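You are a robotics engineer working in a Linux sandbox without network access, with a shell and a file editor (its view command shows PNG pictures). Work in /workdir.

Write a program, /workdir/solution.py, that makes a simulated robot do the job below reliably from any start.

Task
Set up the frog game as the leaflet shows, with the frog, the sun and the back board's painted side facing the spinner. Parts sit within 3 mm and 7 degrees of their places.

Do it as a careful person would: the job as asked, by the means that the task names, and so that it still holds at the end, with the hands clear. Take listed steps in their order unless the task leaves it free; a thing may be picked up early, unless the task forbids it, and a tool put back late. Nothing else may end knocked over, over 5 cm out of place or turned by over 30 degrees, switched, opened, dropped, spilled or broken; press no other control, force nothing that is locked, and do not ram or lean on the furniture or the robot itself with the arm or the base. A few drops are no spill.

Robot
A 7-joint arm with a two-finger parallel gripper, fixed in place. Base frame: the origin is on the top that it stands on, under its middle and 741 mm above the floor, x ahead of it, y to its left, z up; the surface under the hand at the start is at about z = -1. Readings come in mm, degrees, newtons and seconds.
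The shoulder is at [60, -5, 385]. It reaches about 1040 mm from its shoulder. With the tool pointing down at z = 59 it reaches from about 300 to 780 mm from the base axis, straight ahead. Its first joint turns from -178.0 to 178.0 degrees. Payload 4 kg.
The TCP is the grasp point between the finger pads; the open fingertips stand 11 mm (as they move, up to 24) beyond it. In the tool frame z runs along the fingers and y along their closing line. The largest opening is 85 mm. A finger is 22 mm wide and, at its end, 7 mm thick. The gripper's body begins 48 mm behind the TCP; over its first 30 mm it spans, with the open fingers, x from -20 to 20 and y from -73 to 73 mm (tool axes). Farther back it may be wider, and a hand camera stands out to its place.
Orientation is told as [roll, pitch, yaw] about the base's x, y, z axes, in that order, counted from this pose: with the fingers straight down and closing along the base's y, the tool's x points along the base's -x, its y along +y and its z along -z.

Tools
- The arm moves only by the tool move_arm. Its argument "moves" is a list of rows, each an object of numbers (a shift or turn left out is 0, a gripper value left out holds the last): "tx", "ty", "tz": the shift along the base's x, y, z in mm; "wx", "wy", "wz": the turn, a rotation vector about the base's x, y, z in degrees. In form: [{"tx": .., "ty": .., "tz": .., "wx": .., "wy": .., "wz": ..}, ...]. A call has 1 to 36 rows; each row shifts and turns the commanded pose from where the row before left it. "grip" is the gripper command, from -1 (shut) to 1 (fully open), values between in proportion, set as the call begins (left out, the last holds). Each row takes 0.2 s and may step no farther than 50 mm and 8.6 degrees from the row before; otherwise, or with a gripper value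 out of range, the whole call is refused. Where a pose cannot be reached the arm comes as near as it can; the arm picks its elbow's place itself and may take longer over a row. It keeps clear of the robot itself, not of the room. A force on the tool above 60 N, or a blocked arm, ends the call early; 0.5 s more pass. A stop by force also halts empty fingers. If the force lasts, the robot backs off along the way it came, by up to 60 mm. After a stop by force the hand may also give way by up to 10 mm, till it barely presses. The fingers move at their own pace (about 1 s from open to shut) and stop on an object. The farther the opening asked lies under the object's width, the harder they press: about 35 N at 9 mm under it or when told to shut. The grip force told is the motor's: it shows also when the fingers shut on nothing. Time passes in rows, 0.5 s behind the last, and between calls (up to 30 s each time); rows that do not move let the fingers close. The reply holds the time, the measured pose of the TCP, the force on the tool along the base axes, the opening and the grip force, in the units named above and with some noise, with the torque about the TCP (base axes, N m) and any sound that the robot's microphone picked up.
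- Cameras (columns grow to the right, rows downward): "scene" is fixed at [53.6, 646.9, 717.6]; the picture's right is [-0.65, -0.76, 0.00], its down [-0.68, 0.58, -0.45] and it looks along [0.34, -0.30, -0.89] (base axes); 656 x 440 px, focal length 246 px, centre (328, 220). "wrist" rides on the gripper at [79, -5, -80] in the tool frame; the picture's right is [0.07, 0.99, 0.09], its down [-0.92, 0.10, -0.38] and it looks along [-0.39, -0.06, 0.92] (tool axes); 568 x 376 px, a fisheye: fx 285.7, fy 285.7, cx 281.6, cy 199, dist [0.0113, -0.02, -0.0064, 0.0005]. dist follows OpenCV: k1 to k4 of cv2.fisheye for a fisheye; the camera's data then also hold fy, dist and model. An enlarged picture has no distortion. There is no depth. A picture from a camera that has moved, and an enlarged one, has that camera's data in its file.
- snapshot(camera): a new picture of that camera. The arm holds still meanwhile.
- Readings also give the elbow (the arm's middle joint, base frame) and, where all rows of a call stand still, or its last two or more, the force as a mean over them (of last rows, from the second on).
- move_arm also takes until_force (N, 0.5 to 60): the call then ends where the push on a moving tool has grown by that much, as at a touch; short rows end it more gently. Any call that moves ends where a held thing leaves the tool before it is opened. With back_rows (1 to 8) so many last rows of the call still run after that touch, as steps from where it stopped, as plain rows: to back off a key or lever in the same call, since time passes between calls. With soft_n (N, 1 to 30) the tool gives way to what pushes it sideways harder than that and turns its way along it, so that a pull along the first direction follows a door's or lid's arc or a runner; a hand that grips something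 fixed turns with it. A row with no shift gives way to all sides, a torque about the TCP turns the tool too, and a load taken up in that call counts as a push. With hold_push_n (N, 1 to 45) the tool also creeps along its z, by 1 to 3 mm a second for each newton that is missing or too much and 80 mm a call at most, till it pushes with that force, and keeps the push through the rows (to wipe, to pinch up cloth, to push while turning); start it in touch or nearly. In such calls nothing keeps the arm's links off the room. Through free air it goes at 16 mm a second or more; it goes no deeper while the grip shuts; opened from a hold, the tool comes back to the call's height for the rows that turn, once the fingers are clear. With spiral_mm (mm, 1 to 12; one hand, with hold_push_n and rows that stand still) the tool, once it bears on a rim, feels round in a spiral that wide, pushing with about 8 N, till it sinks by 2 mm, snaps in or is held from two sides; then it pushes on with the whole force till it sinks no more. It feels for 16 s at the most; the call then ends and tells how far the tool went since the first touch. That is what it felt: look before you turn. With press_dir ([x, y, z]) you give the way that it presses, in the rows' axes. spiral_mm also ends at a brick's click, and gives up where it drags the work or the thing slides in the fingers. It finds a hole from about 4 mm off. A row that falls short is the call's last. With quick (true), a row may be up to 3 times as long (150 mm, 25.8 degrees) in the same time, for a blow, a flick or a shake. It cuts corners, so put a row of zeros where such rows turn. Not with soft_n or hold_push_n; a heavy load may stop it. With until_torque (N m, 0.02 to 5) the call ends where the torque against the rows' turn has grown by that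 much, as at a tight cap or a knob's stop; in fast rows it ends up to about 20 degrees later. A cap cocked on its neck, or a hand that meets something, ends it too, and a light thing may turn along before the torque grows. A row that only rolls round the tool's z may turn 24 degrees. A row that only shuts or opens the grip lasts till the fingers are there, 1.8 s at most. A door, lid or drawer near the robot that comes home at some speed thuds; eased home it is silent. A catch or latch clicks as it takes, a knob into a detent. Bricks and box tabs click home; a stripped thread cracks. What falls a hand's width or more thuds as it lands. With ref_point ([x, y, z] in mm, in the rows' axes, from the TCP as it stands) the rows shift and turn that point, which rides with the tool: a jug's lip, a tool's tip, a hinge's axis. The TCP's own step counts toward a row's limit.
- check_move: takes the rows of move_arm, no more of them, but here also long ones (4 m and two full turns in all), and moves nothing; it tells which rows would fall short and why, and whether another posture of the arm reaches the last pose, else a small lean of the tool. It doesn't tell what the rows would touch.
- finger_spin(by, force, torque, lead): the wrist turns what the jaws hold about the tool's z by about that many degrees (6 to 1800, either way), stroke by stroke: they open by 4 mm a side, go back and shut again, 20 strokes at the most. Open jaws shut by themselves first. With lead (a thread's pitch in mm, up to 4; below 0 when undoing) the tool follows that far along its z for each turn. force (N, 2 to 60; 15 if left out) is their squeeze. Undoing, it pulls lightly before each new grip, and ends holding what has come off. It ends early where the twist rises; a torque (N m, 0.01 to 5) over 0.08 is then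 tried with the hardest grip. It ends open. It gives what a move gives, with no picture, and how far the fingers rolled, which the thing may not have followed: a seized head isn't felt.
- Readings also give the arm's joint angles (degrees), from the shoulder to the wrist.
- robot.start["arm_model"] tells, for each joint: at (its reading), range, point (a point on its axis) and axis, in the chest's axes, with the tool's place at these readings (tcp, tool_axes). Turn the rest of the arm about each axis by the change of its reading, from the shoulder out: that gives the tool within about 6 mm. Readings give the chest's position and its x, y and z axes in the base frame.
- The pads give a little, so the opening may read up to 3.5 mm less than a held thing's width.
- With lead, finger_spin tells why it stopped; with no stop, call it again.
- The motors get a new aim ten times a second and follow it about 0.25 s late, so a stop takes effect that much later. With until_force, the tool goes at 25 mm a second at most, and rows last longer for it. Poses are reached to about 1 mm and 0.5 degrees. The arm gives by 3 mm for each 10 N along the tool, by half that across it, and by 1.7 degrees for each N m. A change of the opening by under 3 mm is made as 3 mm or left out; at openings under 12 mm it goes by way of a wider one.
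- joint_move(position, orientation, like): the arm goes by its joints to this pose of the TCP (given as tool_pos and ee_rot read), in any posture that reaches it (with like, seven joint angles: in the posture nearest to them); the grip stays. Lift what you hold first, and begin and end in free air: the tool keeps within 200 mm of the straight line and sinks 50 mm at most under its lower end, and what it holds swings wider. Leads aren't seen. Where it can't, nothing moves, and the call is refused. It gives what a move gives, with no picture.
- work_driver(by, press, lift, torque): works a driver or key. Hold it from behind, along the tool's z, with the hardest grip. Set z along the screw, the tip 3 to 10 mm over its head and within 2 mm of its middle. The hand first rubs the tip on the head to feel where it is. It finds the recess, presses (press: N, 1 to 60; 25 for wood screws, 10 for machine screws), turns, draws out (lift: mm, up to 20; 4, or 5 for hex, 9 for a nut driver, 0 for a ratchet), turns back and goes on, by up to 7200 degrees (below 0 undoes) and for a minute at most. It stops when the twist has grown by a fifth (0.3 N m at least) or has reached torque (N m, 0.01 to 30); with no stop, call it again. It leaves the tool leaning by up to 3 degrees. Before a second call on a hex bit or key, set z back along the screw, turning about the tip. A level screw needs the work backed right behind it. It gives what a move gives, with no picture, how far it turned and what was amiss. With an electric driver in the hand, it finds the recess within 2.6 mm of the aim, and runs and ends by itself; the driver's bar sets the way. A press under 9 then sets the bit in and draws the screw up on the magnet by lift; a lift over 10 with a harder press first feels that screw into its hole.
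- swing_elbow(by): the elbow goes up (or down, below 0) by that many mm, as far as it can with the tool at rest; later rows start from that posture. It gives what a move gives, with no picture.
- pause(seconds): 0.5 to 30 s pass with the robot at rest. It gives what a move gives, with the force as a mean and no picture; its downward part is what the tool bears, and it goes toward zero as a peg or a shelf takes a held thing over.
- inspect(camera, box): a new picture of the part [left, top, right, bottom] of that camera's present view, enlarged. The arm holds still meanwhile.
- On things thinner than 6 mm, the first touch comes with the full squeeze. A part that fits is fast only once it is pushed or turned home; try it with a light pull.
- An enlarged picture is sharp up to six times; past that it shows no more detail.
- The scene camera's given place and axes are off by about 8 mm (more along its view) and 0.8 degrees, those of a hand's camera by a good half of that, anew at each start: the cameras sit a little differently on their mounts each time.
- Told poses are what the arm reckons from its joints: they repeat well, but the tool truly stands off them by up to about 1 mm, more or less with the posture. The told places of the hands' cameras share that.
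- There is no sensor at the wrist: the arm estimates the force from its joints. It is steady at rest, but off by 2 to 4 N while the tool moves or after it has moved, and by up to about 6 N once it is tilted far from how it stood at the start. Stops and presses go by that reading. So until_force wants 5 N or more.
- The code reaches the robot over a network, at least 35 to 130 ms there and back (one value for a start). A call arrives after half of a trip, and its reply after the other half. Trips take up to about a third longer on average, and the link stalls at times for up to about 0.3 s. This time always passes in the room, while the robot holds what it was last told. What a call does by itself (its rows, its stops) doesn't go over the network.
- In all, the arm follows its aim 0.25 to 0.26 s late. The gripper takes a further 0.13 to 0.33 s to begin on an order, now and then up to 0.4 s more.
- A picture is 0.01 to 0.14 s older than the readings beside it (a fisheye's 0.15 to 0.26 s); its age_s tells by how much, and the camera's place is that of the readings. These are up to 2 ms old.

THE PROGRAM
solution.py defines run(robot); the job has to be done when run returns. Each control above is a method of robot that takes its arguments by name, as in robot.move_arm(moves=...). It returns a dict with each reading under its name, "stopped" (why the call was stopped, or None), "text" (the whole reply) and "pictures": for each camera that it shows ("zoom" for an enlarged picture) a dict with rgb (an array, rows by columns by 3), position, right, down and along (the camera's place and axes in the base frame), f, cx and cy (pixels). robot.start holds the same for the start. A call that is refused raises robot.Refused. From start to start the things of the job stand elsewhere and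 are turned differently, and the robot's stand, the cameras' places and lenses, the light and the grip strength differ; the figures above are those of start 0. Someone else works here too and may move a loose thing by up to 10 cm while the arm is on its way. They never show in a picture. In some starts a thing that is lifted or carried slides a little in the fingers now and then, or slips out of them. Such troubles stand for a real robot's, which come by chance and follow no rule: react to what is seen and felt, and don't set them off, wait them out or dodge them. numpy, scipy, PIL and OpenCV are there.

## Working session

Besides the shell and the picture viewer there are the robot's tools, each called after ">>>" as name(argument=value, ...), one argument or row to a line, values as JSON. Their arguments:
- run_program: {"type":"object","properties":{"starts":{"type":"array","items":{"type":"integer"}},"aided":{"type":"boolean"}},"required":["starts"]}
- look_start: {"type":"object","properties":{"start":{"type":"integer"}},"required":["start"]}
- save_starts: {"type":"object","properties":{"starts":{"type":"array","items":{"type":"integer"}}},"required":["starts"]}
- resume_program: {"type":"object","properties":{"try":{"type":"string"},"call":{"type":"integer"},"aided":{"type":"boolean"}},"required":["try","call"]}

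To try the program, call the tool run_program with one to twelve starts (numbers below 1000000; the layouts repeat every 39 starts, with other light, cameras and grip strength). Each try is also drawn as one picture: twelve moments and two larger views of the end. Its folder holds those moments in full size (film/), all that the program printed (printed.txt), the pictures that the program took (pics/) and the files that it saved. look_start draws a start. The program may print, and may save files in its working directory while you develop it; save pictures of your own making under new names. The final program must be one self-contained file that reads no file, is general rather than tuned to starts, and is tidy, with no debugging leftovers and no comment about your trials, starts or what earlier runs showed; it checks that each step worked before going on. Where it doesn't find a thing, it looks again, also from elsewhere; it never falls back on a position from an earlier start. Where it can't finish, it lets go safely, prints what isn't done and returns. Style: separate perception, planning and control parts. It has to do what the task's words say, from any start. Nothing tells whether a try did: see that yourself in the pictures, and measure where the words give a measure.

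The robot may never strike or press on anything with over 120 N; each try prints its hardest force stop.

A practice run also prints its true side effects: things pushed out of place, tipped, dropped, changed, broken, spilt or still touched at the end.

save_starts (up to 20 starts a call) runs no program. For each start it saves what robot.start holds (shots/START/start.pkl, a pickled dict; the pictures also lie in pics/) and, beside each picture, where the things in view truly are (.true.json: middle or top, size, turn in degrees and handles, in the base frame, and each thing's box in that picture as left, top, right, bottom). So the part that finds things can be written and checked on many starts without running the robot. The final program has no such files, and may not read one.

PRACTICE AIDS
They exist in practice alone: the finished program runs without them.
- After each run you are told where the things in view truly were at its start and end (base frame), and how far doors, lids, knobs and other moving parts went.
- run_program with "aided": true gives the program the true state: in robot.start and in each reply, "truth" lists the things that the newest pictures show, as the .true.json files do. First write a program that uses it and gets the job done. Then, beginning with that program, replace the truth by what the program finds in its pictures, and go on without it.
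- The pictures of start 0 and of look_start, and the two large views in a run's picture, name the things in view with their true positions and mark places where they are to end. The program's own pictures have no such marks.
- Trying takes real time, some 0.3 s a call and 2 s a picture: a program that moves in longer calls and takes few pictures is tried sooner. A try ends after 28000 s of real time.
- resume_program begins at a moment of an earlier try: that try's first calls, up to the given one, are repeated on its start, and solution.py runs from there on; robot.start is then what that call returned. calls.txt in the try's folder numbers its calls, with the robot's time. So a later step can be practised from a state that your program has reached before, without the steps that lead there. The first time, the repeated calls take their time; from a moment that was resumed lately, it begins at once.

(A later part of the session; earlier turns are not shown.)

```bash
cd /workdir && ls runs/013_start11; wc -l runs/013_start11/log.txt; grep -v '^#' runs/013_start11/log.txt | cut -c1-200 | head -220
```

```text
calls.txt
film
film.png
log.txt
pics
printed.txt
recs.pkl
solution.py
668 runs/013_start11/log.txt
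  #1 2.1 move_ {'moves': 7} [539.5, 66.6, 420.2] [0.0, -0.1, 0.0] F [0.2, -0.9, -0.4] gap 85.2 0.1 J [-25  37 -64  72  33  90 146] 
  #2 10.2 joint {} [513.4, 211.0, 480.0] [0.1, -0.1, -154.9] F [-0.3, -0.6, -0.3] gap 85.2 0.1 J [24 26 -2 58  1 95  0] 
  #3 11.3 pause {'seconds': 0.5} [513.4, 210.9, 480.0] [0.1, -0.1, -154.9] F [-0.2, -0.6, -0.4] gap 85.2 0.0 J [24 26 -2 58  1 95  0] 
  #4 picture  f=238
> measure_deck #4 t=11.3
= fit_deck 0.0s [  0.5  -4.5 -15.4  -0.4   0.3  -1.9] sup=0.98 cov=1.00
  #6 17.1 move_ {'moves': 22} [582.1, 43.9, 363.1] [0.0, 0.0, 53.6] F [0.3, 0.6, 1.0] gap 85.2 0.1 J [  24   33   34   73  -18   79 -117] 
  #7 19.5 joint {} [582.0, 43.6, 363.8] [0.2, 0.0, 53.8] F [-0.4, 1.4, -1.7] gap 85.2 0.0 J [   4   31    0   72    0   77 -131] 
  #8 20.6 pause {'seconds': 0.5} [581.9, 43.7, 363.7] [0.2, 0.0, 53.8] F [-0.3, 1.1, -1.6] gap 85.2 0.2 J [   4   31    0   72    0   77 -131] 
  #9 picture measure_deck f=588
= fit_deck 0.0s [  2.3   2.2 -16.6   0.6  -0.2  -1.9] sup=0.99 cov=1.00
  #11 24.4 move_ {'moves': 12} [566.0, -2.2, 214.8] [-10.0, -19.6, 120.5] F [0.7, 0.3, 1.5] gap 85.2 0.0 J [-28  45 -25  86  -5  56 -50] 
  #12 25.4 pause {'seconds': 0.5} [565.9, -2.0, 214.5] [-9.9, -19.6, 120.4] F [0.3, 0.7, 1.6] gap 85.2 0.0 J [-28  45 -25  86  -5  56 -50] 
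  #13 picture measure_deck f=306
= fit_deck 0.0s [ -2.1   7.1 -10.5   0.3   0.5  -1.7] sup=1.00 cov=1.00
  #15 29.5 move_ {'moves': 13} [442.5, 21.5, 352.9] [0.2, 23.7, -176.2] F [-0.7, -0.3, -0.2] gap 85.2 0.3 J [-39   0 -41 122   0  34   2] 
  #16 32.2 joint {} [442.6, 21.5, 352.6] [-0.2, 23.9, -176.4] F [0.4, -0.8, 0.9] gap 85.2 0.1 J [-39   0 -41 123  -2  33   3] 
  #17 33.3 pause {'seconds': 0.5} [442.6, 21.5, 352.6] [-0.2, 23.9, -176.4] F [0.5, -0.8, 0.7] gap 85.2 0.1 J [-39   0 -41 123  -2  33   3] 
  #18 picture measure_deck f=619
= fit_deck 0.0s [ 0.9 -0.7  4.3 -0.5  0.6  1.9] sup=1.00 cov=1.00
  #20 36.3 move_ {'moves': 8} [586.8, 31.2, 228.9] [0.0, -12.0, -176.0] F [-0.1, 0.3, 2.5] gap 85.2 0.0 J [-11  51 -30  68  22  79 -14] 
  #21 38.5 joint {} [586.8, 31.1, 228.1] [0.0, -11.9, -176.1] F [-0.6, 0.1, -0.7] gap 85.2 0.1 J [ 3 47  0 69  0 76  1] 
  #22 39.6 pause {'seconds': 0.5} [586.7, 30.9, 228.0] [0.0, -12.0, -176.1] F [-0.6, 0.2, -0.8] gap 85.2 0.1 J [ 3 47  0 69  0 76  0] 
  #23 picture measure_deck f=320
= fit_deck 0.0s [ 0.1  1.1  3.6 -0.6  0.7 -1.8] sup=0.99 cov=1.00
  #25 43.4 move_ {'moves': 12} [574.7, 134.5, 327.0] [9.8, -19.8, -112.8] F [-0.7, -2.0, -1.4] gap 85.2 0.1 J [22 40 -8 69 26 83 34] 
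  #26 44.5 pause {'seconds': 0.5} [574.7, 134.1, 326.8] [9.8, -19.8, -112.9] F [-0.8, -2.1, -1.3] gap 85.2 0.0 J [22 40 -8 69 25 83 34] 
  #27 picture measure_deck f=547
= fit_deck 0.0s [-1.3 -8.  -9.6 -0.8  0.  -1.9] sup=1.00 cov=1.00
  #29 48.3 move_ {'moves': 12} [608.0, 12.3, 206.8] [-0.3, 0.1, -46.3] F [-0.1, 0.7, 2.4] gap 85.2 0.0 J [-15  47 -30  80  26  60 114] 
  #30 50.4 joint {} [608.9, 12.7, 206.0] [0.1, 0.1, -46.3] F [-0.8, 0.4, 0.6] gap 85.2 0.0 J [  1  43   0  81   0  56 132] 
  #31 51.5 pause {'seconds': 0.5} [608.9, 12.7, 205.7] [0.0, 0.1, -46.2] F [-0.6, 0.4, 0.7] gap 85.2 0.0 J [  1  43   0  81   0  56 132] 
  #32 picture measure_deck f=285
= fit_deck 0.0s [ 1.5 -0.3  0.5 -0.2 -0.7  2.1] sup=1.00 cov=1.00
= calibrate 0.3s [  0.7  -5.1 -13.6   0.7  -0.6   0.1] deck [ 595.6   42.1   45.2   -0.    -0.  -150.2] s=0.9326 sup=0.996 n=6 [([596.0, 42.0, 19.0], 0.9346153846153846)]
> find_leaflet #32 t=51.5
  #34 58.2 move_ {'moves': 23} [470.8, -9.9, 411.6] [25.0, 35.0, 174.6] F [-0.7, -0.9, -1.3] gap 85.2 0.0 J [ 67   3  42 119  48  53 -66] 
  #35 61.0 joint {} [470.5, -10.2, 410.9] [25.0, 35.0, 174.6] F [0.5, -1.0, -0.2] gap 85.2 0.1 J [ 35   4   8 118  50  55 -69] 
  #36 62.1 pause {'seconds': 0.5} [470.6, -10.1, 410.9] [25.0, 35.0, 174.6] F [0.5, -1.1, -0.3] gap 85.2 0.1 J [ 35   4   8 118  50  55 -69] 
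  #37 picture find_leaflet f=254
  #39 64.2 move_ {'moves': 7} [571.0, 77.3, 409.3] [23.8, 23.4, 172.1] F [-1.0, -2.0, -0.2] gap 85.2 0.0 J [ 31  24   6  85  32  70 -50] 
  #40 65.3 pause {'seconds': 0.5} [570.7, 76.9, 409.6] [23.7, 23.5, 172.1] F [-1.3, -1.9, -0.1] gap 85.2 0.1 J [ 31  24   6  85  32  70 -50] 
  #41 picture find_leaflet f=264
> sweep #41 t=65.3
  #43 70.5 move_ {'moves': 18} [233.9, -203.1, 213.7] [-8.2, 31.5, -166.8] F [1.0, -0.1, 1.9] gap 85.2 0.1 J [-111   29  -34  134  -27   34  118] 
  #44 72.8 joint {} [234.8, -202.8, 212.9] [-7.8, 31.9, -166.5] F [-0.3, 0.2, 1.2] gap 85.2 0.0 J [-85  24   0 135 -45  44 140] 
  #45 73.9 pause {'seconds': 0.5} [234.8, -203.0, 212.9] [-7.8, 31.9, -166.5] F [-0.4, 0.9, 1.2] gap 85.2 0.0 J [-85  24   0 135 -45  44 140] 
  #46 picture sweep f=355
  #48 76.7 move_ {'moves': 7} [291.2, -108.1, 270.7] [5.9, 10.2, -164.0] F [-0.6, -1.9, -0.4] gap 85.2 0.1 J [-40  -2 -10 140  -7  31  50] 
  #49 77.8 pause {'seconds': 0.5} [291.4, -108.3, 271.0] [5.8, 10.2, -164.0] F [0.0, -2.3, -0.7] gap 85.2 0.0 J [-40  -2 -10 140  -7  32  50] 
  #50 picture sweep f=368
  #52 82.4 move_ {'moves': 12} [305.8, 89.4, 212.9] [8.0, 31.8, 137.6] F [-0.5, -1.2, 0.5] gap 85.2 0.1 J [  60   24    5  136   44   42 -138] 
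  #53 83.5 pause {'seconds': 0.5} [305.8, 89.4, 212.9] [8.0, 31.7, 137.6] F [-0.5, -1.1, 0.5] gap 85.2 0.1 J [  59   24    5  136   44   42 -138] 
  #54 picture sweep f=348
> sweep #54 t=83.5
  #56 88.2 move_ {'moves': 19} [769.8, 16.4, 213.1] [-7.7, 31.7, -137.9] F [0.4, 0.4, 1.3] gap 85.2 0.0 J [-33  69 -60  59  31  54  38] 
  #57 89.3 pause {'seconds': 0.5} [769.4, 16.5, 212.9] [-7.7, 31.7, -137.9] F [0.2, 0.0, 2.0] gap 85.2 0.0 J [-33  69 -60  60  31  54  38] 
  #58 picture sweep f=352
  #60 91.7 move_ {'moves': 8} [742.0, 165.4, 267.9] [-0.2, 12.2, -166.4] F [0.4, -1.8, 0.3] gap 85.2 0.0 J [  0  57 -38  51  35  69 -16] 
  #61 94.2 joint {} [742.0, 164.7, 267.5] [0.0, 11.9, -166.0] F [0.6, -0.4, -0.8] gap 85.2 0.1 J [13 52  0 51  0 65  0] 
  #62 95.3 pause {'seconds': 0.5} [741.9, 164.9, 267.3] [0.0, 11.9, -166.0] F [0.6, -0.2, -0.6] gap 85.2 0.0 J [13 52  0 51  0 65  0] 
  #63 picture sweep f=373
  #65 97.7 move_ {'moves': 8} [693.9, 308.5, 213.5] [7.7, 31.6, 165.9] F [0.5, -1.8, 1.7] gap 85.2 0.1 J [ 50  57  26  63  11  49 -60] 
  #66 99.8 joint {} [693.8, 307.7, 213.6] [7.9, 31.6, 166.0] F [-1.6, -1.0, -0.4] gap 85.2 0.1 J [ 39  56   1  63  36  54 -74] 
  #67 100.9 pause {'seconds': 0.5} [693.7, 308.1, 213.7] [7.9, 31.6, 166.1] F [-1.6, -1.1, -0.4] gap 85.2 0.1 J [ 39  56   1  63  36  54 -74] 
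  #68 picture sweep f=355
> take_stock #68 t=100.9
= locate 0.6s frog [351. -14.  21.] up=True q=0.27
= locate 0.6s frog [ 421. -112.   28.] up=True q=0.18
= locate 0.2s frog [ 575. -161.   49.] up=True q=0.00
= locate 0.1s frog [ 512. -140.  147.] up=True q=0.00
= locate 0.4s post [400. -49.  28.] up=True q=0.85
= locate 0.4s post [393. -49.  35.] up=True q=0.59
= locate 0.2s spinner [351. -14.  21.] up=True q=0.84
= locate 0.1s bridge [302. -91.  63.] up=True q=0.00
= locate 0.1s bridge [302. -91.  63.] up=True q=0.00
= locate 0.2s back board [309. -98.  56.] up=True q=0.95
= locate 0.4s sun [351. -14.  28.] up=True q=0.33
= locate 0.2s sun [ 421. -112.   28.] up=True q=0.92
= take_stock ['frog', 'post', 'bridge', 'bridge']
> take_stock #68 t=100.9
= locate 0.6s frog [772. 143.  21.] up=True q=0.90
= locate 0.5s post [898. 234.  28.] up=True q=0.89
= locate 0.2s bridge [702. 234.  35.] up=True q=0.95
= locate 0.2s bridge [772. 283.  35.] up=True q=0.95
= take_stock []
> fill frog #68 t=100.9
> study frog #68 t=100.9
  #70 118.1 move_ {'moves': 7} [729.9, 282.3, 93.8] [3.1, 25.0, 137.3] F [-0.9, -0.9, 0.1] gap 85.2 0.0 J [ 34  76   3  36  24  67 -86] 
  #71 119.2 pause {'seconds': 0.5} [729.8, 282.5, 93.7] [3.1, 25.0, 137.3] F [-0.8, -1.0, -0.1] gap 85.2 0.0 J [ 34  76   3  36  24  67 -86] 
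  #72 picture study frog f=871
  #74 121.7 move_ {'moves': 8} [658.7, 133.7, 121.3] [-0.2, 0.1, 114.8] F [1.2, -0.5, -0.2] gap 85.2 0.1 J [  8  58  -9  67  10  55 -84] 
  #75 122.8 pause {'seconds': 0.5} [658.8, 134.0, 121.4] [-0.1, 0.2, 114.9] F [0.9, -0.3, -0.2] gap 85.2 0.2 J [  8  58  -9  67  10  55 -84] 
  #76 picture study frog f=820
= relocate 0.1s q=0.97 frog c=[774.6 143.4  25.5] yaw=124.6 tilt=0.0 | err [0.6 0.4 0.5] yaw 124.0 tilt 0
> choose #76 t=122.8
= choose cost 0.6 (0, 9, 13.3) (1, 0, 0) gcost 0.0 open 61 pick [682.  10.  36.   3.  -7.  25.] put [569.  -2.  73.   6.   4. 121.]
> pick #77 t=122.8
  #78 124.7 move_ {'moves': 1, 'grip': 0.43529411764705883} [658.8, 134.0, 121.5] [-0.1, 0.2, 114.9] F [1.0, -0.2, -0.1] gap 61.1 0.0 J [  8  58  -9  67  10  55 -84] 
  #79 128.5 move_ {'moves': 16} [760.8, 134.0, 82.8] [0.2, 7.3, -145.7] F [0.0, -0.2, 0.5] gap 61.1 0.1 J [  0  74 -31  45  31  60  12] 
  #80 129.6 pause {'seconds': 0.5} [761.0, 134.0, 83.2] [0.2, 7.4, -145.8] F [-0.3, 0.0, 0.4] gap 61.1 0.1 J [  0  73 -31  46  31  60  12] 
  #81 picture pick f=993
  #82 132.3 move_ {'moves': 10, 'until_force': 10} [766.1, 136.8, 36.1] [0.2, 7.4, -145.3] F [0.6, -0.7, 1.7] gap 61.1 0.0 J [  1  78 -30  43  31  58  13] 
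  #83 133.2 move_ {'moves': 1} [765.4, 137.1, 35.3] [-0.3, 7.2, -145.4] F [0.8, -0.3, 1.3] gap 61.1 0.1 J [  1  79 -30  42  31  58  13] 
  #84 133.9 move_ {'moves': 1} [766.0, 137.6, 36.8] [0.1, 7.8, -145.3] F [-0.1, 0.4, 0.3] gap 61.1 0.1 J [  0  78 -30  44  31  57  12] 
  #85 136.0 move_ {'moves': 1, 'grip': -1.0} [766.0, 137.9, 36.8] [0.1, 7.9, -145.3] F [0.7, -0.8, 2.5] gap 48.4 50.0 J [  0  78 -30  44  31  57  12] 
> check_hold #85 t=136.0
  #86 137.1 pause {'seconds': 0.5} [766.0, 137.9, 36.8] [0.1, 7.8, -145.3] F [0.3, 0.1, 2.5] gap 48.4 51.0 J [  0  78 -30  44  31  57  12] 
  #87 picture check_hold f=885
= fit_held 0.0s frog [-0.3 -0.2 -0.2  0.1 -0.5  0.6] sup=0.99
  #88 138.6 move_ {'moves': 4, 'until_force': 30} [765.7, 137.8, 56.7] [0.0, 7.8, -145.3] F [1.5, -1.5, -3.6] gap 48.4 50.3 J [  0  76 -30  44  31  58  13] 
= pick gap 48.4 width 47.6
> insert #88 t=138.6
  #89 142.4 move_ {'moves': 16} [609.5, 19.3, 98.2] [0.0, 8.4, -59.7] F [1.0, 0.8, -1.9] gap 48.4 49.7 J [-26  67 -51  77  46  61  91] 
> find_deck #89 t=142.4
  #90 143.5 pause {'seconds': 0.5} [609.7, 19.4, 97.9] [0.0, 8.3, -59.7] F [0.8, 0.0, -2.1] gap 48.4 50.4 J [-26  67 -51  77  46  61  91] 
  #91 picture find_deck f=324
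= fit_deck 0.0s [ 0.3  0.  -0.  -0.   0.  -0. ] sup=1.00 cov=0.82
> lower #91 t=143.5
> check_hold #91 t=143.5
  #92 picture check_hold f=889
= fit_held 0.0s frog [-1.2  0.   0.5  0.5  4.1  0.5] sup=0.98
  #93 144.5 move_ {'moves': 1} [607.4, 20.5, 91.7] [1.3, 4.2, -59.1] F [0.3, 0.1, -0.2] gap 48.4 49.9 J [-25  65 -49  82  49  56  86] 
  #94 145.3 move_ {'moves': 1} [608.5, 20.9, 90.7] [0.8, 4.0, -59.1] F [-0.5, -0.8, -1.1] gap 48.4 50.4 J [-24  66 -49  82  49  56  86] 
  #95 146.1 move_ {'moves': 1} [608.5, 21.1, 90.7] [0.7, 4.5, -59.2] F [0.2, -1.5, -1.3] gap 48.4 50.2 J [-25  66 -49  81  49  57  87] 
  #96 146.9 move_ {'moves': 1} [607.3, 20.3, 90.8] [0.8, 4.0, -59.1] F [1.1, -0.4, -1.6] gap 48.4 50.2 J [-24  65 -48  82  49  56  86] 
  #97 149.1 move_ {'moves': 8, 'until_force': 14} [608.3, 20.6, 75.2] [0.6, 4.8, -59.0] F [-2.0, -2.2, 10.6] gap 48.4 50.3 J [-24  67 -48  81  49  56  87] 
= lower 1.3
= insert [ 0.   0.1  1.3 -0.6 -0.2  0.2]
> release #97 t=149.1
  #98 150.7 move_ {'moves': 1, 'grip': 0.43529411764705883} [608.2, 20.7, 75.3] [0.5, 4.7, -59.0] F [-0.1, 0.2, 1.7] gap 61.7 0.0 J [-24  67 -48  81  49  56  87] 
  #99 152.7 move_ {'moves': 7} [610.5, 17.2, 118.1] [0.7, 4.3, -59.0] F [0.4, -0.4, -1.2] gap 61.7 0.0 J [-25  63 -50  80  47  59  89] 
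  #100 153.8 pause {'seconds': 0.5} [610.4, 17.3, 117.6] [0.7, 4.3, -59.0] F [0.4, -0.5, -1.2] gap 61.7 0.1 J [-25  63 -50  80  47  59  89] 
  #101 picture release f=969
> study frog #101 t=153.8
  #103 156.9 move_ {'moves': 11} [685.9, -52.2, 159.6] [-0.3, -0.1, -115.7] F [-0.1, 0.6, 0.7] gap 61.7 0.0 J [-20  62 -38  60  36  68  50] 
  #104 158.0 pause {'seconds': 0.5} [686.0, -52.7, 160.1] [-0.2, -0.1, -115.6] F [-0.2, 0.6, 0.6] gap 61.7 0.1 J [-20  62 -38  60  36  68  50] 
  #105 picture study frog f=784
= relocate 0.1s q=0.97 frog c=[604.2  28.   62.1] yaw=-149.9 tilt=0.0 | err [0.2 0.  1.1] yaw -150.0 tilt 0
= fill frog miss [0.3 0.3]
> fill left post #105 t=158.0
> study post #105 t=158.0
  #107 160.8 move_ {'moves': 9} [474.8, -117.6, 116.2] [0.2, -0.1, -119.1] F [0.5, 0.0, -0.1] gap 61.7 0.1 J [-38  47 -34 109  42  37  39] 
  #108 161.8 pause {'seconds': 0.5} [475.1, -117.1, 115.9] [0.1, -0.1, -119.1] F [0.4, 0.3, -0.1] gap 61.7 0.0 J [-38  47 -34 109  42  37  39] 
  #109 picture study post f=1317
  #111 164.6 move_ {'moves': 9} [341.4, -185.2, 92.8] [19.7, 26.6, -106.6] F [0.5, -0.6, 1.8] gap 61.7 0.1 J [-96  61 -46 130  53   9  82] 
  #112 165.7 pause {'seconds': 0.5} [341.4, -185.4, 93.0] [19.6, 26.5, -106.6] F [0.5, -0.3, 1.7] gap 61.7 0.1 J [-96  61 -46 130  53   9  82] 
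  #113 picture study post f=1308
= relocate 0.1s q=0.99 post c=[397.5 -47.3  20.4] yaw=34.7 tilt=0.0 | err [-0.5  0.7  0.4] yaw 35.0 tilt 0
> choose #113 t=165.7
= choose cost 0.1 (0, 0, 25) (1, 0, 0) gcost 0.0 open 26 pick [341.  -8.  51.  -0.   0. -47.] put [545.  11.  87.  -0.   0. -71.]
> pick #114 t=165.7
  #115 167.8 move_ {'moves': 1, 'grip': -0.388235294117647} [341.4, -185.3, 92.9] [19.6, 26.6, -106.6] F [0.6, -0.5, 1.8] gap 26.4 0.0 J [-96  61 -46 130  53   9  82] 
  #116 172.6 move_ {'moves': 21} [397.1, -47.7, 98.5] [0.1, 0.0, 124.5] F [-0.1, -1.0, 1.3] gap 26.4 0.1 J [ -5  39   5 127 -11  14 -36] 
  #117 173.8 pause {'seconds': 0.5} [397.1, -47.8, 98.8] [0.0, 0.0, 124.6] F [-0.1, -1.0, 1.2] gap 26.4 0.0 J [ -5  39   4 127 -11  14 -36] 
  #118 picture pick f=1451
  #119 176.4 move_ {'moves': 10, 'until_force': 10} [396.7, -47.0, 50.4] [0.0, -0.1, 124.5] F [1.1, -0.2, 1.9] gap 26.4 0.0 J [ -7  47   2 127 -12   6 -35] 
  #120 177.2 move_ {'moves': 1} [397.8, -47.9, 50.5] [0.0, 0.0, 124.6] F [0.8, 0.9, 0.6] gap 26.4 0.1 J [ -7  47   2 127 -12   6 -35] 
  #121 178.1 move_ {'moves': 1} [397.9, -47.8, 51.5] [0.0, 0.0, 124.6] F [-0.6, 0.7, -0.2] gap 26.4 0.2 J [ -7  47   2 127 -12   6 -35] 
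  #122 178.8 move_ {'moves': 1} [397.1, -46.6, 50.2] [0.0, 0.0, 125.0] F [1.9, -0.2, 0.4] gap 26.4 0.2 J [ -7  47   2 127 -12   6 -35] 
  #123 180.3 move_ {'moves': 1, 'grip': -1.0} [397.1, -46.7, 50.6] [0.0, -0.1, 125.1] F [1.3, -1.2, -0.3] gap 13.3 51.6 J [ -7  47   2 127 -12   6 -35] 
> check_hold #123 t=180.3
  #124 181.4 pause {'seconds': 0.5} [397.0, -46.7, 50.6] [0.0, -0.1, 125.1] F [1.3, -1.1, -0.2] gap 13.3 51.8 J [ -7  47   2 127 -12   6 -35] 
  #125 picture check_hold f=1308
= fit_held 0.0s post [-1.  -0.1  1.2  0.  -4.6  0. ] sup=0.84
  #126 182.9 move_ {'moves': 4, 'until_force': 30} [397.0, -46.8, 70.8] [0.0, -0.1, 125.1] F [1.1, -0.3, -1.3] gap 13.3 51.7 J [ -6  43   3 127 -12  10 -35] 
= pick gap 13.3 width 13.1
> insert #126 t=182.9
  #127 186.6 move_ {'moves': 15} [594.5, 107.6, 156.8] [-0.1, 0.1, 119.5] F [-0.8, -0.2, 1.2] gap 13.3 51.2 J [ 18  47  11  84 -11  49 -63] 
> find_deck #127 t=186.6
  #128 187.7 pause {'seconds': 0.5} [594.5, 107.4, 157.0] [-0.1, 0.1, 119.5] F [-0.8, -0.1, 1.0] gap 13.3 51.9 J [ 18  47  11  84 -11  49 -63] 
  #129 picture find_deck f=380
= fit_deck 0.0s [-0. -0.  0. -0. -0. -0.] sup=1.00 cov=0.92
> lower #129 t=187.7
> check_hold #129 t=187.7
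  #130 picture check_hold f=1316
= fit_held 0.0s post [ 0.3 -0.   0.  -0.   5.4  0. ] sup=1.00
  #131 190.0 move_ {'moves': 7} [595.2, 105.0, 104.1] [0.0, -5.2, 119.9] F [0.3, -0.4, 0.8] gap 13.3 51.8 J [ 12  53   7  83 -15  47 -58] 
  #132 190.9 move_ {'moves': 1} [595.2, 105.4, 103.7] [0.2, -5.7, 119.9] F [-0.6, -1.9, 0.3] gap 13.3 51.4 J [ 12  53   7  82 -15  48 -57] 
  #133 191.7 move_ {'moves': 1} [595.0, 106.2, 103.6] [0.0, -5.2, 119.4] F [0.3, -1.2, 0.7] gap 13.3 51.1 J [ 12  53   7  83 -15  47 -58] 
  #134 192.5 move_ {'moves': 1} [595.2, 104.4, 103.5] [0.0, -5.2, 119.9] F [0.0, 0.1, 1.0] gap 13.3 52.2 J [ 12  53   7  83 -15  47 -58] 
  #135 194.7 move_ {'moves': 8, 'until_force': 14} [596.5, 103.8, 87.8] [0.1, -5.2, 119.9] F [-1.0, -3.2, 10.5] gap 13.3 51.6 J [ 12  55   7  83 -15  46 -57] 
= lower 1.0
= insert [ 0.3 -2.3  1.  -0.2  0.1  0.1]
> release #135 t=194.7
  #136 196.5 move_ {'moves': 1, 'grip': -0.388235294117647} [596.3, 103.8, 87.7] [0.1, -5.2, 119.9] F [0.2, -0.3, 1.6] gap 26.0 0.1 J [ 12  55   7  83 -15  46 -57] 
  #137 198.5 move_ {'moves': 7} [597.6, 101.7, 130.2] [0.2, -5.6, 119.9] F [0.0, -1.1, -0.5] gap 26.0 0.2 J [ 12  51   8  82 -14  51 -58] 
  #138 199.6 pause {'seconds': 0.5} [597.6, 101.7, 130.1] [0.3, -5.6, 119.9] F [0.1, -1.2, -0.5] gap 26.0 0.0 J [ 12  51   8  82 -14  51 -58] 
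  #139 picture release f=1345
> study post #139 t=199.6
  #141 202.1 move_ {'moves': 8} [628.9, 257.8, 153.9] [-0.1, -0.2, 122.9] F [-0.3, -1.8, 0.5] gap 26.0 0.0 J [ 30  56  12  64 -12  61 -74] 
  #142 203.2 pause {'seconds': 0.5} [628.8, 257.5, 154.2] [-0.2, -0.2, 122.9] F [-0.3, -1.7, 0.5] gap 26.0 0.1 J [ 29  56  12  64 -12  61 -74] 
  #143 picture study post f=1167
= relocate 0.1s q=1.00 post c=[595.1 106.8  56.8] yaw=30.0 tilt=0.0 | err [ 0.1 -0.2 -0.2] yaw 30.0 tilt 0
= fill left post miss [0.9 0.2]
> fill right post #143 t=203.2
> study post #143 t=203.2
  #145 205.6 move_ {'moves': 7} [778.6, 259.8, 111.8] [-11.9, 1.9, 114.1] F [-2.1, 0.5, 0.7] gap 26.0 0.1 J [ 24  72  14  36 -14  60 -81] 
  #146 206.6 pause {'seconds': 0.5} [778.2, 260.0, 111.9] [-11.9, 1.9, 114.1] F [-1.1, 0.1, 0.1] gap 26.0 0.1 J [ 24  72  14  36 -14  60 -81] 
  #147 picture study post f=1316
  #149 209.8 move_ {'moves': 11} [799.5, 360.3, 88.8] [-11.0, 21.5, 167.0] F [0.2, -1.5, 0.7] gap 26.0 0.1 J [ 30  76   8  36  -3  45 -39] 
  #150 210.8 pause {'seconds': 0.5} [799.4, 359.8, 88.7] [-11.0, 21.4, 167.5] F [0.5, -1.5, 1.3] gap 26.0 0.0 J [ 30  76   8  37  -3  45 -38] 
  #151 picture study post f=1375
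= locate 0.4s post [901. 233.  23.] up=True q=0.94
= relocate 0.4s q=0.94 post c=[901.3 233.   17.7] yaw=-165.6 tilt=0.0 | err [0.3 0.  0.7] yaw 14.0 tilt 0
> choose #151 t=210.8
= choose cost 3.4 (0, 0, 25) (0, 1, 0) gcost 0.0 open 28 pick [709.  16.  46.  -1. -30.  -1.] put [339.  -1.  85.  15. -26.  31.]
> pick #152 t=210.8
  #153 212.9 move_ {'moves': 1, 'grip': -0.3411764705882353} [799.4, 359.9, 88.6] [-11.0, 21.5, 167.5] F [0.3, -1.4, 1.2] gap 29.1 0.0 J [ 30  76   8  37  -3  45 -38] 
  #154 214.9 move_ {'moves': 7} [868.6, 224.6, 87.4] [-0.4, 30.1, -166.0] F [0.1, 0.2, 1.3] gap 29.1 0.1 J [15 74 -1 43  2 33 -3] 
  #155 216.0 pause {'seconds': 0.5} [868.5, 224.8, 87.4] [-0.4, 30.1, -166.1] F [0.1, 0.6, 1.2] gap 29.1 0.1 J [15 74 -1 43  2 33 -3] 
  #156 picture pick f=2004
  #157 218.7 move_ {'moves': 10, 'until_force': 10} [893.1, 230.5, 45.8] [0.1, 30.1, -165.4] F [-0.5, -0.4, 1.4] gap 29.1 0.1 J [15 84 -1 28  2 38 -2] 
  #158 219.5 move_ {'moves': 1} [892.0, 231.1, 45.3] [0.1, 30.1, -165.4] F [0.0, -0.1, 1.4] gap 29.1 0.1 J [15 83 -1 29  2 38 -2] 
  #159 220.3 move_ {'moves': 1} [892.0, 230.9, 45.0] [0.1, 30.0, -165.4] F [0.1, -0.1, 1.6] gap 29.1 0.1 J [15 84 -1 29  2 38 -2] 
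  #160 221.7 move_ {'moves': 1, 'grip': -1.0} [892.0, 230.8, 44.9] [0.1, 30.0, -165.4] F [0.2, 0.0, 1.6] gap 14.9 51.6 J [15 84 -1 29  2 38 -2] 
> check_hold #160 t=221.7
  #161 222.7 pause {'seconds': 0.5} [892.0, 230.8, 44.9] [0.1, 30.0, -165.4] F [0.0, -0.1, 1.4] gap 14.9 51.7 J [15 84 -1 29  2 38 -2] 
  #162 picture check_hold f=2025
= fit_held 0.0s post [-1.6 -0.1  1.2 -0.   0.2  0. ] sup=1.00
```

View /workdir/runs/013_start11/film.png

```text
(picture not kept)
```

```bash
cd /workdir; grep -E '^(=|!|> fill)' runs/013_start11/log.txt | sed -n '45,200p' | grep -v 'locate 0\.\(.\)s [a-z ]* \[' | cut -c1-170
```

```text
= lower 1.0
= insert [ 0.3 -2.3  1.  -0.2  0.1  0.1]
= relocate 0.1s q=1.00 post c=[595.1 106.8  56.8] yaw=30.0 tilt=0.0 | err [ 0.1 -0.2 -0.2] yaw 30.0 tilt 0
= fill left post miss [0.9 0.2]
> fill right post #143 t=203.2
= relocate 0.4s q=0.94 post c=[901.3 233.   17.7] yaw=-165.6 tilt=0.0 | err [0.3 0.  0.7] yaw 14.0 tilt 0
= choose cost 3.4 (0, 0, 25) (0, 1, 0) gcost 0.0 open 28 pick [709.  16.  46.  -1. -30.  -1.] put [339.  -1.  85.  15. -26.  31.]
= fit_held 0.0s post [-1.6 -0.1  1.2 -0.   0.2  0. ] sup=1.00
= pick gap 14.9 width 14.9
= fit_deck 0.0s [-0.   0.2 -0.   0.   0.   0. ] sup=1.00 cov=0.69
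= fit_held 0.0s post [-0.9  0.   1.  -0.   0.5  0. ] sup=1.00
= lower -0.9
= insert [-0.6  0.2 -0.9  0.   0.2  0.3]
= relocate 0.1s q=1.00 post c=[541.8  75.8  56.9] yaw=-150.0 tilt=0.0 | err [-0.2 -0.2 -0.1] yaw 30.0 tilt 0
= fill right post miss [0.5 0.2]
> fill spinner #179 t=243.8
= relocate 0.1s q=0.98 spinner c=[350.8 -14.8  21.1] yaw=12.9 tilt=0.0 | err [-0.2  0.2  0.1] yaw 13.0 tilt 0
= choose cost 0.0 (0, 0, 0) (0, 1, 0) gcost 0.0 open 39 pick [291.  -3.  34.  -0.  -0.  16.] put [516.  10.  85.  -0.   0.  20.]
= fit_held 0.0s spinner [-0.2 -0.1  0.4 -0.1 -0.3  0.1] sup=0.97
= pick gap 25.1 width 25.6
= fit_deck 0.0s [-0.4 -0.  -0.  -0.   0.  -0. ] sup=0.99 cov=0.53
= fit_held 0.0s spinner [ 0.2  0.  -0.2 -0.1  0.1 -0.1] sup=0.99
= lower -0.7
= insert [ 2.1 -1.5 -0.7  0.2 -0.5 -0.1]
= relocate 0.1s q=0.97 spinner c=[570.1  91.   71.2] yaw=29.6 tilt=0.0 | err [0.1 0.  0.2] yaw 30.0 tilt 0
= choose cost 1.1 (0, 0, 0) (0, 1, 0) gcost 0.0 open 39 pick [597.  13.  84.  -4.  14.  17.] put [595.  13.  84.  -4.  14.  17.]
= fit_held 0.0s spinner [-0.3 -0.1 -0.1 -0.   0.4 -0.5] sup=0.88
= pick gap 25.7 width 25.6
= fit_deck 0.0s [ 0.6 -0.2 -0.  -0.   0.  -0. ] sup=1.00 cov=0.58
= fit_held 0.0s spinner [ 0.  -0.   0.  -0.   0.1 -0. ] sup=0.99
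= lower -1.0
= insert [ 0.7 -0.5 -1.   0.1  0.   0. ]
= relocate 0.1s q=0.99 spinner c=[569.4  90.9  71.2] yaw=30.2 tilt=0.0 | err [-0.6 -0.1  0.2] yaw 30.0 tilt 0
= fill spinner miss [1.3 0.4]
> fill left bridge #246 t=318.1
= relocate 0.1s q=0.99 bridge c=[700.8 234.5  21.2] yaw=123.9 tilt=0.0 | err [-0.2 -0.5  0.2] yaw -56.0 tilt 0
= choose cost 0.2 (0, 0, 37) (0, 1, 0) gcost 0.0 open 28 pick [682.  20.  59.   0.  -0. 104.] put [598.  12.  96.  -0.   0.  18.]
= fit_held 0.0s bridge [-0.1 -0.1 -1.   0.  -1.1 -0. ] sup=0.93
= pick gap 14.9 width 14.9
= fit_deck 0.0s [-0.1  0.1  0.   0.   0.  -0. ] sup=1.00 cov=0.39
= fit_held 0.0s bridge [-1.   0.  -0.8  0.1  4.1  0. ] sup=1.00
= lower 1.0
= insert [ 1.2  0.6  0.9 -0.  -0.2 -0.1]
= relocate 0.1s q=1.00 bridge c=[645.2 124.7  57.9] yaw=29.5 tilt=0.0 | err [ 0.2 -0.3 -0.1] yaw -150.0 tilt 0
= fill left bridge miss [0.9 0.3]
> fill right bridge #283 t=361.8
= relocate 0.1s q=0.95 bridge c=[770.3 282.   21.5] yaw=123.8 tilt=0.0 | err [ 0.3 -0.   0.5] yaw 124.0 tilt 0
= choose cost 5.0 (0, 0, 8) (1, 0, 0) gcost 1.0 open 66 pick [723.  21.  32.   2.  -7.  13.] put [462.   1.  68.   7.   4. 119.]
= fit_held 0.0s bridge [-1.2 -0.1  0.7 -0.1 -0.5 -0.1] sup=0.85
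= pick gap 53.3 width 53.2
= fit_deck 0.0s [-0.4  0.1 -0.  -0.   0.   0. ] sup=1.00 cov=0.44
= fit_held 0.0s bridge [-0.  -0.   0.1 -0.   0.2  0. ] sup=0.84
= lower 0.3
= insert [-0.6 -0.1  0.3  0.  -0.1 -0.1]
= relocate 0.1s q=0.98 bridge c=[501.1  41.1  57.9] yaw=-150.3 tilt=0.0 | err [ 0.1  0.1 -0.1] yaw -150.0 tilt 0
= fill right bridge miss [0.8 0.1]
> fill back board #321 t=404.3
= relocate 0.1s q=0.99 back board c=[ 324.2 -119.4   43.5] yaw=134.3 tilt=0.2 | err [ 0.2 -0.4 -0.5] yaw -46.0 tilt 0
= front_votes 0.0s -1.22
= choose cost 1.0 (0, 0, 60) (0, 1, 0) gcost 0.0 open 26 pick [289. -25.  78.   0.  -0. -21.] put [ 575.   -2.  114.   -0.    0. -148.]
= fit_held 0.0s back board [ 0.2 -0.3  1.3 -0.2 -1.1 -0.1] sup=0.95
= pick gap 13.3 width 13.1
= fit_deck 0.0s [ 0.1 -0.3  0.   0.   0.   0. ] sup=1.00 cov=0.39
= fit_held 0.0s back board [-0.7  0.1 -1.7  0.   1.   0.1] sup=0.99
= lower 1.3
= insert [ 0.4  0.5  1.3  0.1 -1.   0. ]
= relocate 0.1s q=0.97 back board c=[634.8 -25.7  81. ] yaw=-150.2 tilt=0.6 | err [-0.2 -0.7  1. ] yaw -150.0 tilt 0
= front_votes 0.0s 0.78
= fill back board miss [1.3 0.6]
> fill sun #355 t=450.2
= relocate 0.1s q=0.98 sun c=[ 418.5 -112.8   38.9] yaw=34.0 tilt=0.0 | err [ 0.5  0.2 -0.1] yaw 34.0 tilt 0
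= front_votes 0.0s 1.53
= choose cost 0.4 (0, 0, 48) (0, 1, 0) gcost 0.0 open 21 pick [ 376.  -17.   70.    0.    0. -129.] put [575.  -3. 177.  -0.   0.  32.]
= fit_held 0.0s sun [ 1.  -0.2 -1.  -0.1 -0.9  0.1] sup=1.00
= pick gap 7.8 width 7.7
! insert failed #374: it slipped out of the fingers
= fit_deck 0.0s [-0.1  0.2 -0.  -0.  -0.  -0. ] sup=1.00 cov=0.29
= locate 3.1s sun [588.  22.  77.] up=False q=0.37
= locate 2.9s sun [427.  29.   7.] up=False q=0.84
= take_stock []
= relocate 0.5s q=0.78 sun c=[421.6  29.3  -1. ] yaw=141.5 tilt=93.0 | err [-0.4  0.3  0. ] yaw 141.0 tilt 94
= front_votes 0.0s 3.34
= choose NONE
= choose cost 3.8 (0, 0, 39.5) (np.float64(0.9659258262890683), np.float64(0.0), np.float64(-0.25881904510252074)) gcost 3.0 open 60 pick [312.  -3.  20.   7.  -8.  39.] 
= fit_held 0.1s sun [ 0.8 -0.1 -1.3  0.2 -0.2 -0.1] sup=0.73
= pick gap 45.3 width 46.6
= fit_held 0.0s sun [-0.8  0.   1.   0.2  0.3  0.1] sup=0.99
= lower -1.6
= relocate 0.5s q=0.86 sun c=[604.6 289.7  -1.1] yaw=179.7 tilt=93.2 | err [-0.4 -0.3 -0.1] yaw 180.0 tilt 94
= front_votes 0.0s 3.58
= choose cost 11.8 (0, 0, 39.5) (np.float64(0.9659258262890683), np.float64(0.0), np.float64(0.25881904510252074)) gcost 3.5 open 60 pick [593.  10.  18.  33.   1.  95.] 
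= fit_held 0.0s sun [ 0.5 -0.2 -0.9  0.2 -0.1 -0.2] sup=0.93
= pick gap 45.3 width 46.6
= fit_deck 0.0s [ 0.2  0.2  0.  -0.   0.   0. ] sup=1.00 cov=0.13
= fit_deck 0.0s [ 0.5 -3.9  0.  -0.   0.   1.8] sup=0.94 cov=0.39
= fit_held 0.0s sun [-0.2 -0.   0.4  0.1 -0.5  0.1] sup=0.96
= lower -0.5
= insert [-0.1  1.  -0.2  0.7  0.2 -0.1]
= relocate 0.1s q=0.98 sun c=[634.6 -25.  145.6] yaw=-151.3 tilt=0.0 | err [-0.4 -0.   0.6] yaw -151.0 tilt 0
= front_votes 0.0s 2.91
= fill sun miss [0.3 1.1]
```

```bash
cd /workdir && grep -l swing runs/*/printed.txt runs/*/log.txt runs/*/calls.txt 2>/dev/null; grep -h -B1 -A1 swing runs/00*/log.txt runs/00*/printed.txt 2>/dev/null | cut -c1-260 | head -30; grep -n "REFUSED" -B3 runs/013_start0/log.txt | cut -c1-260
```

```text
runs/008_start8/log.txt
runs/009_start8/log.txt
runs/010_start47/log.txt
runs/007_start3/calls.txt
runs/008_start8/calls.txt
runs/009_start8/calls.txt
runs/010_start47/calls.txt
15.0 {} [234.7, 248.0, 432.0] [-0.1, 20.2, -53.7] F [1.1, -1.8, -0.9] gap 85.1 0.0 J [-15  -1 -47 106 -22  77 100] None []
15.9 swing [235.1, 247.6, 431.9] [-0.2, 20.3, -53.8] F [0.8, -1.8, -1.2] gap 85.1 0.0 J [-15  -1 -47 106 -22  77 100] None ['out of reach, approached as far as the arm can: row 1']
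18.9 {} [235.6, 247.4, 433.1] [-20.1, 0.1, -143.6] F [1.8, -1.2, -1.8] gap 85.1 0.0 J [-15  -2 -47 106 -22  77  10] None []
19.8 swing [235.6, 247.3, 433.1] [-20.0, 0.2, -143.4] F [1.9, -1.0, -1.8] gap 85.1 0.0 J [-15  -2 -47 106 -22  77  10] None ['out of reach, approached as far as the arm can: row 1']
== {'name': 'spinner post', 'centre': [388.0, -65.0, 28.0], 'size': [15.0, 17.0, 55.0], 'yaw': -122.0, 'tilt': 0, 'foot_top_z': [1.0, 56.0]} 58.00000000000002
--
25.8 {} [387.4, -64.8, 197.3] [0.0, -0.1, -122.1] F [0.6, -0.4, -1.9] gap 45.1 0.1 J [-33  26 -29 124  22  35  46] None []
27.0 swing [387.9, -64.3, 197.2] [0.1, -0.2, -122.1] F [0.6, 0.5, -1.3] gap 45.1 0.1 J [-25  24 -18 124  14  33  55] None ['out of reach, approached as far as the arm can: row 1']
28.4 {} [387.6, -64.3, 107.9] [0.1, -0.2, -122.1] F [1.3, -1.4, -0.7] gap 45.1 0.1 J [-18  38  -9 128  21  16  48] None []
--
40.6 {} [240.4, 238.6, 459.2] [0.3, 20.1, -53.2] F [0.6, -0.5, -2.9] gap 17.1 50.1 J [-23  -3 -51 102 -22  84 102] None []
41.5 swing [240.5, 239.1, 459.1] [0.4, 20.2, -53.3] F [0.8, -0.4, -1.8] gap 17.1 50.4 J [-23  -3 -51 102 -23  83 102] None ['out of reach, approached as far as the arm can: row 1']
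44.5 {} [242.2, 239.5, 460.3] [-20.1, 0.2, -143.9] F [-0.2, -1.5, -1.9] gap 17.1 50.5 J [-26  -3 -54 102 -22  84  12] None []
45.4 swing [242.3, 239.5, 460.3] [-20.1, 0.3, -143.8] F [-0.3, -1.4, -2.0] gap 17.1 50.5 J [-26  -3 -54 102 -22  84  12] None ['out of reach, approached as far as the arm can: row 1']
47.2 {} [240.8, 238.8, 460.3] [-14.5, 13.9, -100.6] F [1.9, -0.2, -0.7] gap 17.1 50.9 J [-22  -3 -50 102 -22  84  56] None []
48.0 swing [241.0, 238.8, 460.4] [-14.5, 13.9, -100.7] F [2.0, -0.4, -0.8] gap 17.1 50.7 J [-22  -3 -50 102 -22  84  56] None ['out of reach, approached as far as the arm can: row 1']
[{'name': 'spinner post', 'centre': [803.0, 256.0, 28.0], 'size': [15.0, 17.0, 55.0], 'yaw': -42.0, 'tilt': 0, 'foot_top_z': [1.0, 56.0]}, {'name': 'spinner post', 'centre': [237.0, 244.0, 442.0], 'size': [15.0, 17.0, 55.0], 'yaw': -101.0, 'tilt': 20, 'foot_to
52.4 {} [387.6, -64.8, 196.8] [-0.4, -0.2, -121.8] F [0.3, 0.0, -2.6] gap 17.1 51.3 J [-32  26 -26 123  20  35  49] None []
53.6 swing [388.0, -64.5, 197.3] [-0.2, -0.2, -121.8] F [-0.2, 0.0, -1.9] gap 17.1 50.6 J [-23  24 -16 124  12  34  57] None ['out of reach, approached as far as the arm can: row 1']
55.1 {} [387.9, -64.6, 72.4] [-0.6, -0.2, -122.4] F [0.2, 0.2, -0.9] gap 17.1 50.4 J [-15  43  -5 128  19  10  50] None []
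--
77.9 {} [241.6, 239.3, 460.9] [0.3, 20.1, -53.4] F [0.7, -0.9, -3.0] gap 8.4 51.1 J [-20  -3 -48 102 -22  84 102] None []
78.7 swing [241.8, 238.9, 460.8] [0.3, 20.0, -53.4] F [0.3, -1.1, -2.0] gap 8.4 50.6 J [-20  -3 -48 102 -22  84 101] None ['out of reach, approached as far as the arm can: row 1']
81.8 {} [241.5, 239.5, 460.7] [-20.2, -0.1, -143.7] F [0.0, -0.2, -2.8] gap 8.4 51.3 J [-22  -2 -50 101 -22  84  11] None []
82.6 swing [241.5, 239.4, 460.8] [-20.1, 0.0, -143.6] F [0.8, -0.3, -2.5] gap 8.4 50.4 J [-22  -3 -50 102 -22  84  11] None ['out of reach, approached as far as the arm can: row 1']
84.4 {} [241.7, 239.2, 460.8] [-14.5, 14.0, -100.5] F [0.8, 0.1, -2.5] gap 8.4 50.7 J [-18  -2 -47 102 -22  84  56] None []
85.3 swing [241.9, 239.2, 460.1] [-14.6, 13.9, -100.7] F [1.5, -1.0, -1.6] gap 8.4 51.0 J [-18  -2 -47 102 -22  83  56] None ['out of reach, approached as far as the arm can: row 1']
[{'name': 'sun face', 'centre': [239.0, 243.0, 447.0], 'size': [54.0, 15.0, 70.0], 'yaw': 79.0, 'tilt': 20, 'foot_top_z': [406.0, 487.0]}]
90.6 {} [433.9, -142.3, 213.3] [-0.2, 0.5, -135.4] F [0.8, -0.5, -1.5] gap 8.4 50.5 J [-37  29 -21 111  14  42  52] None []
91.9 swing [434.0, -142.0, 213.6] [-0.1, 0.5, -135.3] F [-0.4, -0.4, -2.3] gap 8.4 50.7 J [-27  28  -7 111   4  41  62] None ['out of reach, approached as far as the arm can: row 1']
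35-  #32 48.4 pause {'seconds': 0.5} [280.9, 270.4, 407.1] [19.9, 30.5, -101.6] F [0.5, 1.7, 1.0] gap 85.2 0.1 J [ 50 -16  -6 130  12  31   8] 
36-  #33 picture find_leaflet f=271
37-  #35 50.5 move_ {'moves': 7} [266.3, 409.1, 425.1] [31.4, 9.4, -104.6] F [0.3, -1.1, -0.7] gap 85.2 0.1 J [ 64  18 -27  93  42  76 -30] 
38:  #36 REFUSED joint_move it found no way there; nothing moved
```

```bash
cd /workdir && awk '/> fill back board/,0' runs/013_start4/log.txt | cut -c1-230 | head -24
```

```text
> fill back board #502 t=653.0
> study back board #502 t=653.0
  #504 656.0 move_ {'moves': 10} [272.9, -188.1, 218.6] [-2.2, -21.7, -133.3] F [1.9, -1.5, -1.6] gap 28.4 0.1 J [  4  24  33 128  11  41  64] 
  #505 658.2 joint {} [273.6, -188.2, 219.3] [-1.9, -21.9, -133.4] F [2.1, -2.1, -0.2] gap 28.4 0.1 J [-20  22   0 127  28  45  45] 
  #506 659.3 pause {'seconds': 0.5} [273.5, -188.0, 219.1] [-1.9, -21.9, -133.4] F [2.1, -2.0, 0.0] gap 28.4 0.0 J [-20  22   0 127  27  45  45] 
  #507 picture study back board f=493
  #509 663.3 move_ {'moves': 15} [97.5, -269.4, 161.5] [27.7, 33.2, -153.1] F [0.7, -2.1, 0.0] gap 28.4 0.1 J [-159   51  -43  140  -33   14  176] 
  #510 680.1 joint {} [97.9, -269.6, 161.5] [27.5, 33.3, -153.5] F [1.5, -1.0, -0.1] gap 28.4 0.0 J [-130   40   -3  141  -70   40 -144] 
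  #511 681.1 pause {'seconds': 0.5} [97.9, -269.6, 161.5] [27.5, 33.3, -153.5] F [1.6, -0.9, -0.1] gap 28.4 0.0 J [-130   40   -3  141  -70   40 -144] 
  #512 picture study back board f=413
= locate 0.1s back board [ 247. -212.   46.] up=True q=0.83
= relocate 0.2s q=0.83 back board c=[ 247.2 -212.    46.2] yaw=122.6 tilt=0.0 | err [0.2 0.  0.2] yaw -57.0 tilt 0
= front_votes 0.0s -1.42
> choose #512 t=681.1
  #513 check would fall short: row 7, 8, 9, 10, 11, 12, 13, 14, 15, 16, 17, 18, 19, 20, 21, 22, 23, 24, 25, 26, 27 (row 7: joint 6, 7 at its end (1 is at the shoulder); short by 11.0 mm and 7.0 degrees; another posture of the arm 
  #514 check would fall short: row 6, 7, 8, 9, 10, 11, 12, 13, 14, 15, 16, 17, 18, 19, 20, 21, 22, 23, 24, 25, 26, 27, 28, 29, 30, 31, 32, 33, 34 (row 6: joint 6, 7 at its end (1 is at the shoulder); short by 4.0 mm and 3.0 degree
  #515 check would fall short: row 7, 8, 9, 10, 11, 12, 13, 14, 15, 16, 17, 18, 19, 20, 21, 22, 23, 24, 25, 26, 27 (row 7: joint 6, 7 at its end (1 is at the shoulder); short by 11.0 mm and 7.0 degrees; another posture of the arm 
  #516 check would fall short: row 6, 7, 8, 9, 10, 11, 12, 13, 14, 15, 16, 17, 18, 19, 20, 21, 22, 23, 24, 25, 26, 27, 28, 29, 30, 31, 32, 33, 34 (row 6: joint 6, 7 at its end (1 is at the shoulder); short by 4.0 mm and 3.0 degree
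  #517 check would fall short: row 6, 7, 8, 9, 10, 11, 12, 13, 14, 15, 16, 17, 18, 19, 20, 21, 22, 23, 24, 25, 26, 27, 28, 29, 30, 31, 32, 33, 34 (row 6: joint 6, 7 at its end (1 is at the shoulder); short by 3.0 mm and 2.0 degree
  #518 check would fall short: row 6, 7, 8, 9, 10, 11, 12, 13, 14, 15, 16, 17, 18, 19, 20, 21, 22, 23, 24, 25, 26, 27, 28, 29, 30, 31, 32, 33, 34 (row 6: joint 6, 7 at its end (1 is at the shoulder); short by 4.0 mm and 2.0 degree
  #519 check would fall short: row 6, 7, 8, 9, 10, 11, 12, 13, 14, 15, 16, 17, 18, 19, 20, 21, 22, 23, 24, 25, 26, 27, 28, 29, 30, 31, 32, 33, 34 (row 6: joint 6, 7 at its end (1 is at the shoulder); short by 4.0 mm and 2.0 degree
  #520 check would fall short: row 6, 7, 8, 9, 10, 11, 12, 13, 14, 15, 16, 17, 18, 19, 20, 21, 22, 23, 24, 25, 26, 27, 28, 29, 30, 31, 32, 33 (row 6: joint 6, 7 at its end (1 is at the shoulder); short by 5.0 mm and 4.0 degrees; a
  #521 check would fall short: row 6, 7, 8, 9, 10, 11, 12, 13, 14, 15, 16, 17, 18, 19, 20, 21, 22, 23, 24, 25, 26, 27, 28, 29, 30, 31, 32, 33, 34 (row 6: joint 6, 7 at its end (1 is at the shoulder); short by 3.0 mm and 2.0 degree
  #522 check would fall short: row 7, 8, 9, 10, 11, 12, 13, 14, 15, 16, 17, 18, 19, 20, 21, 22, 23, 24, 25, 26, 27, 28, 29, 30, 31, 32, 33, 34 (row 7: joint 6, 7 at its end (1 is at the shoulder); short by 12.0 mm and 8.0 degrees;
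```

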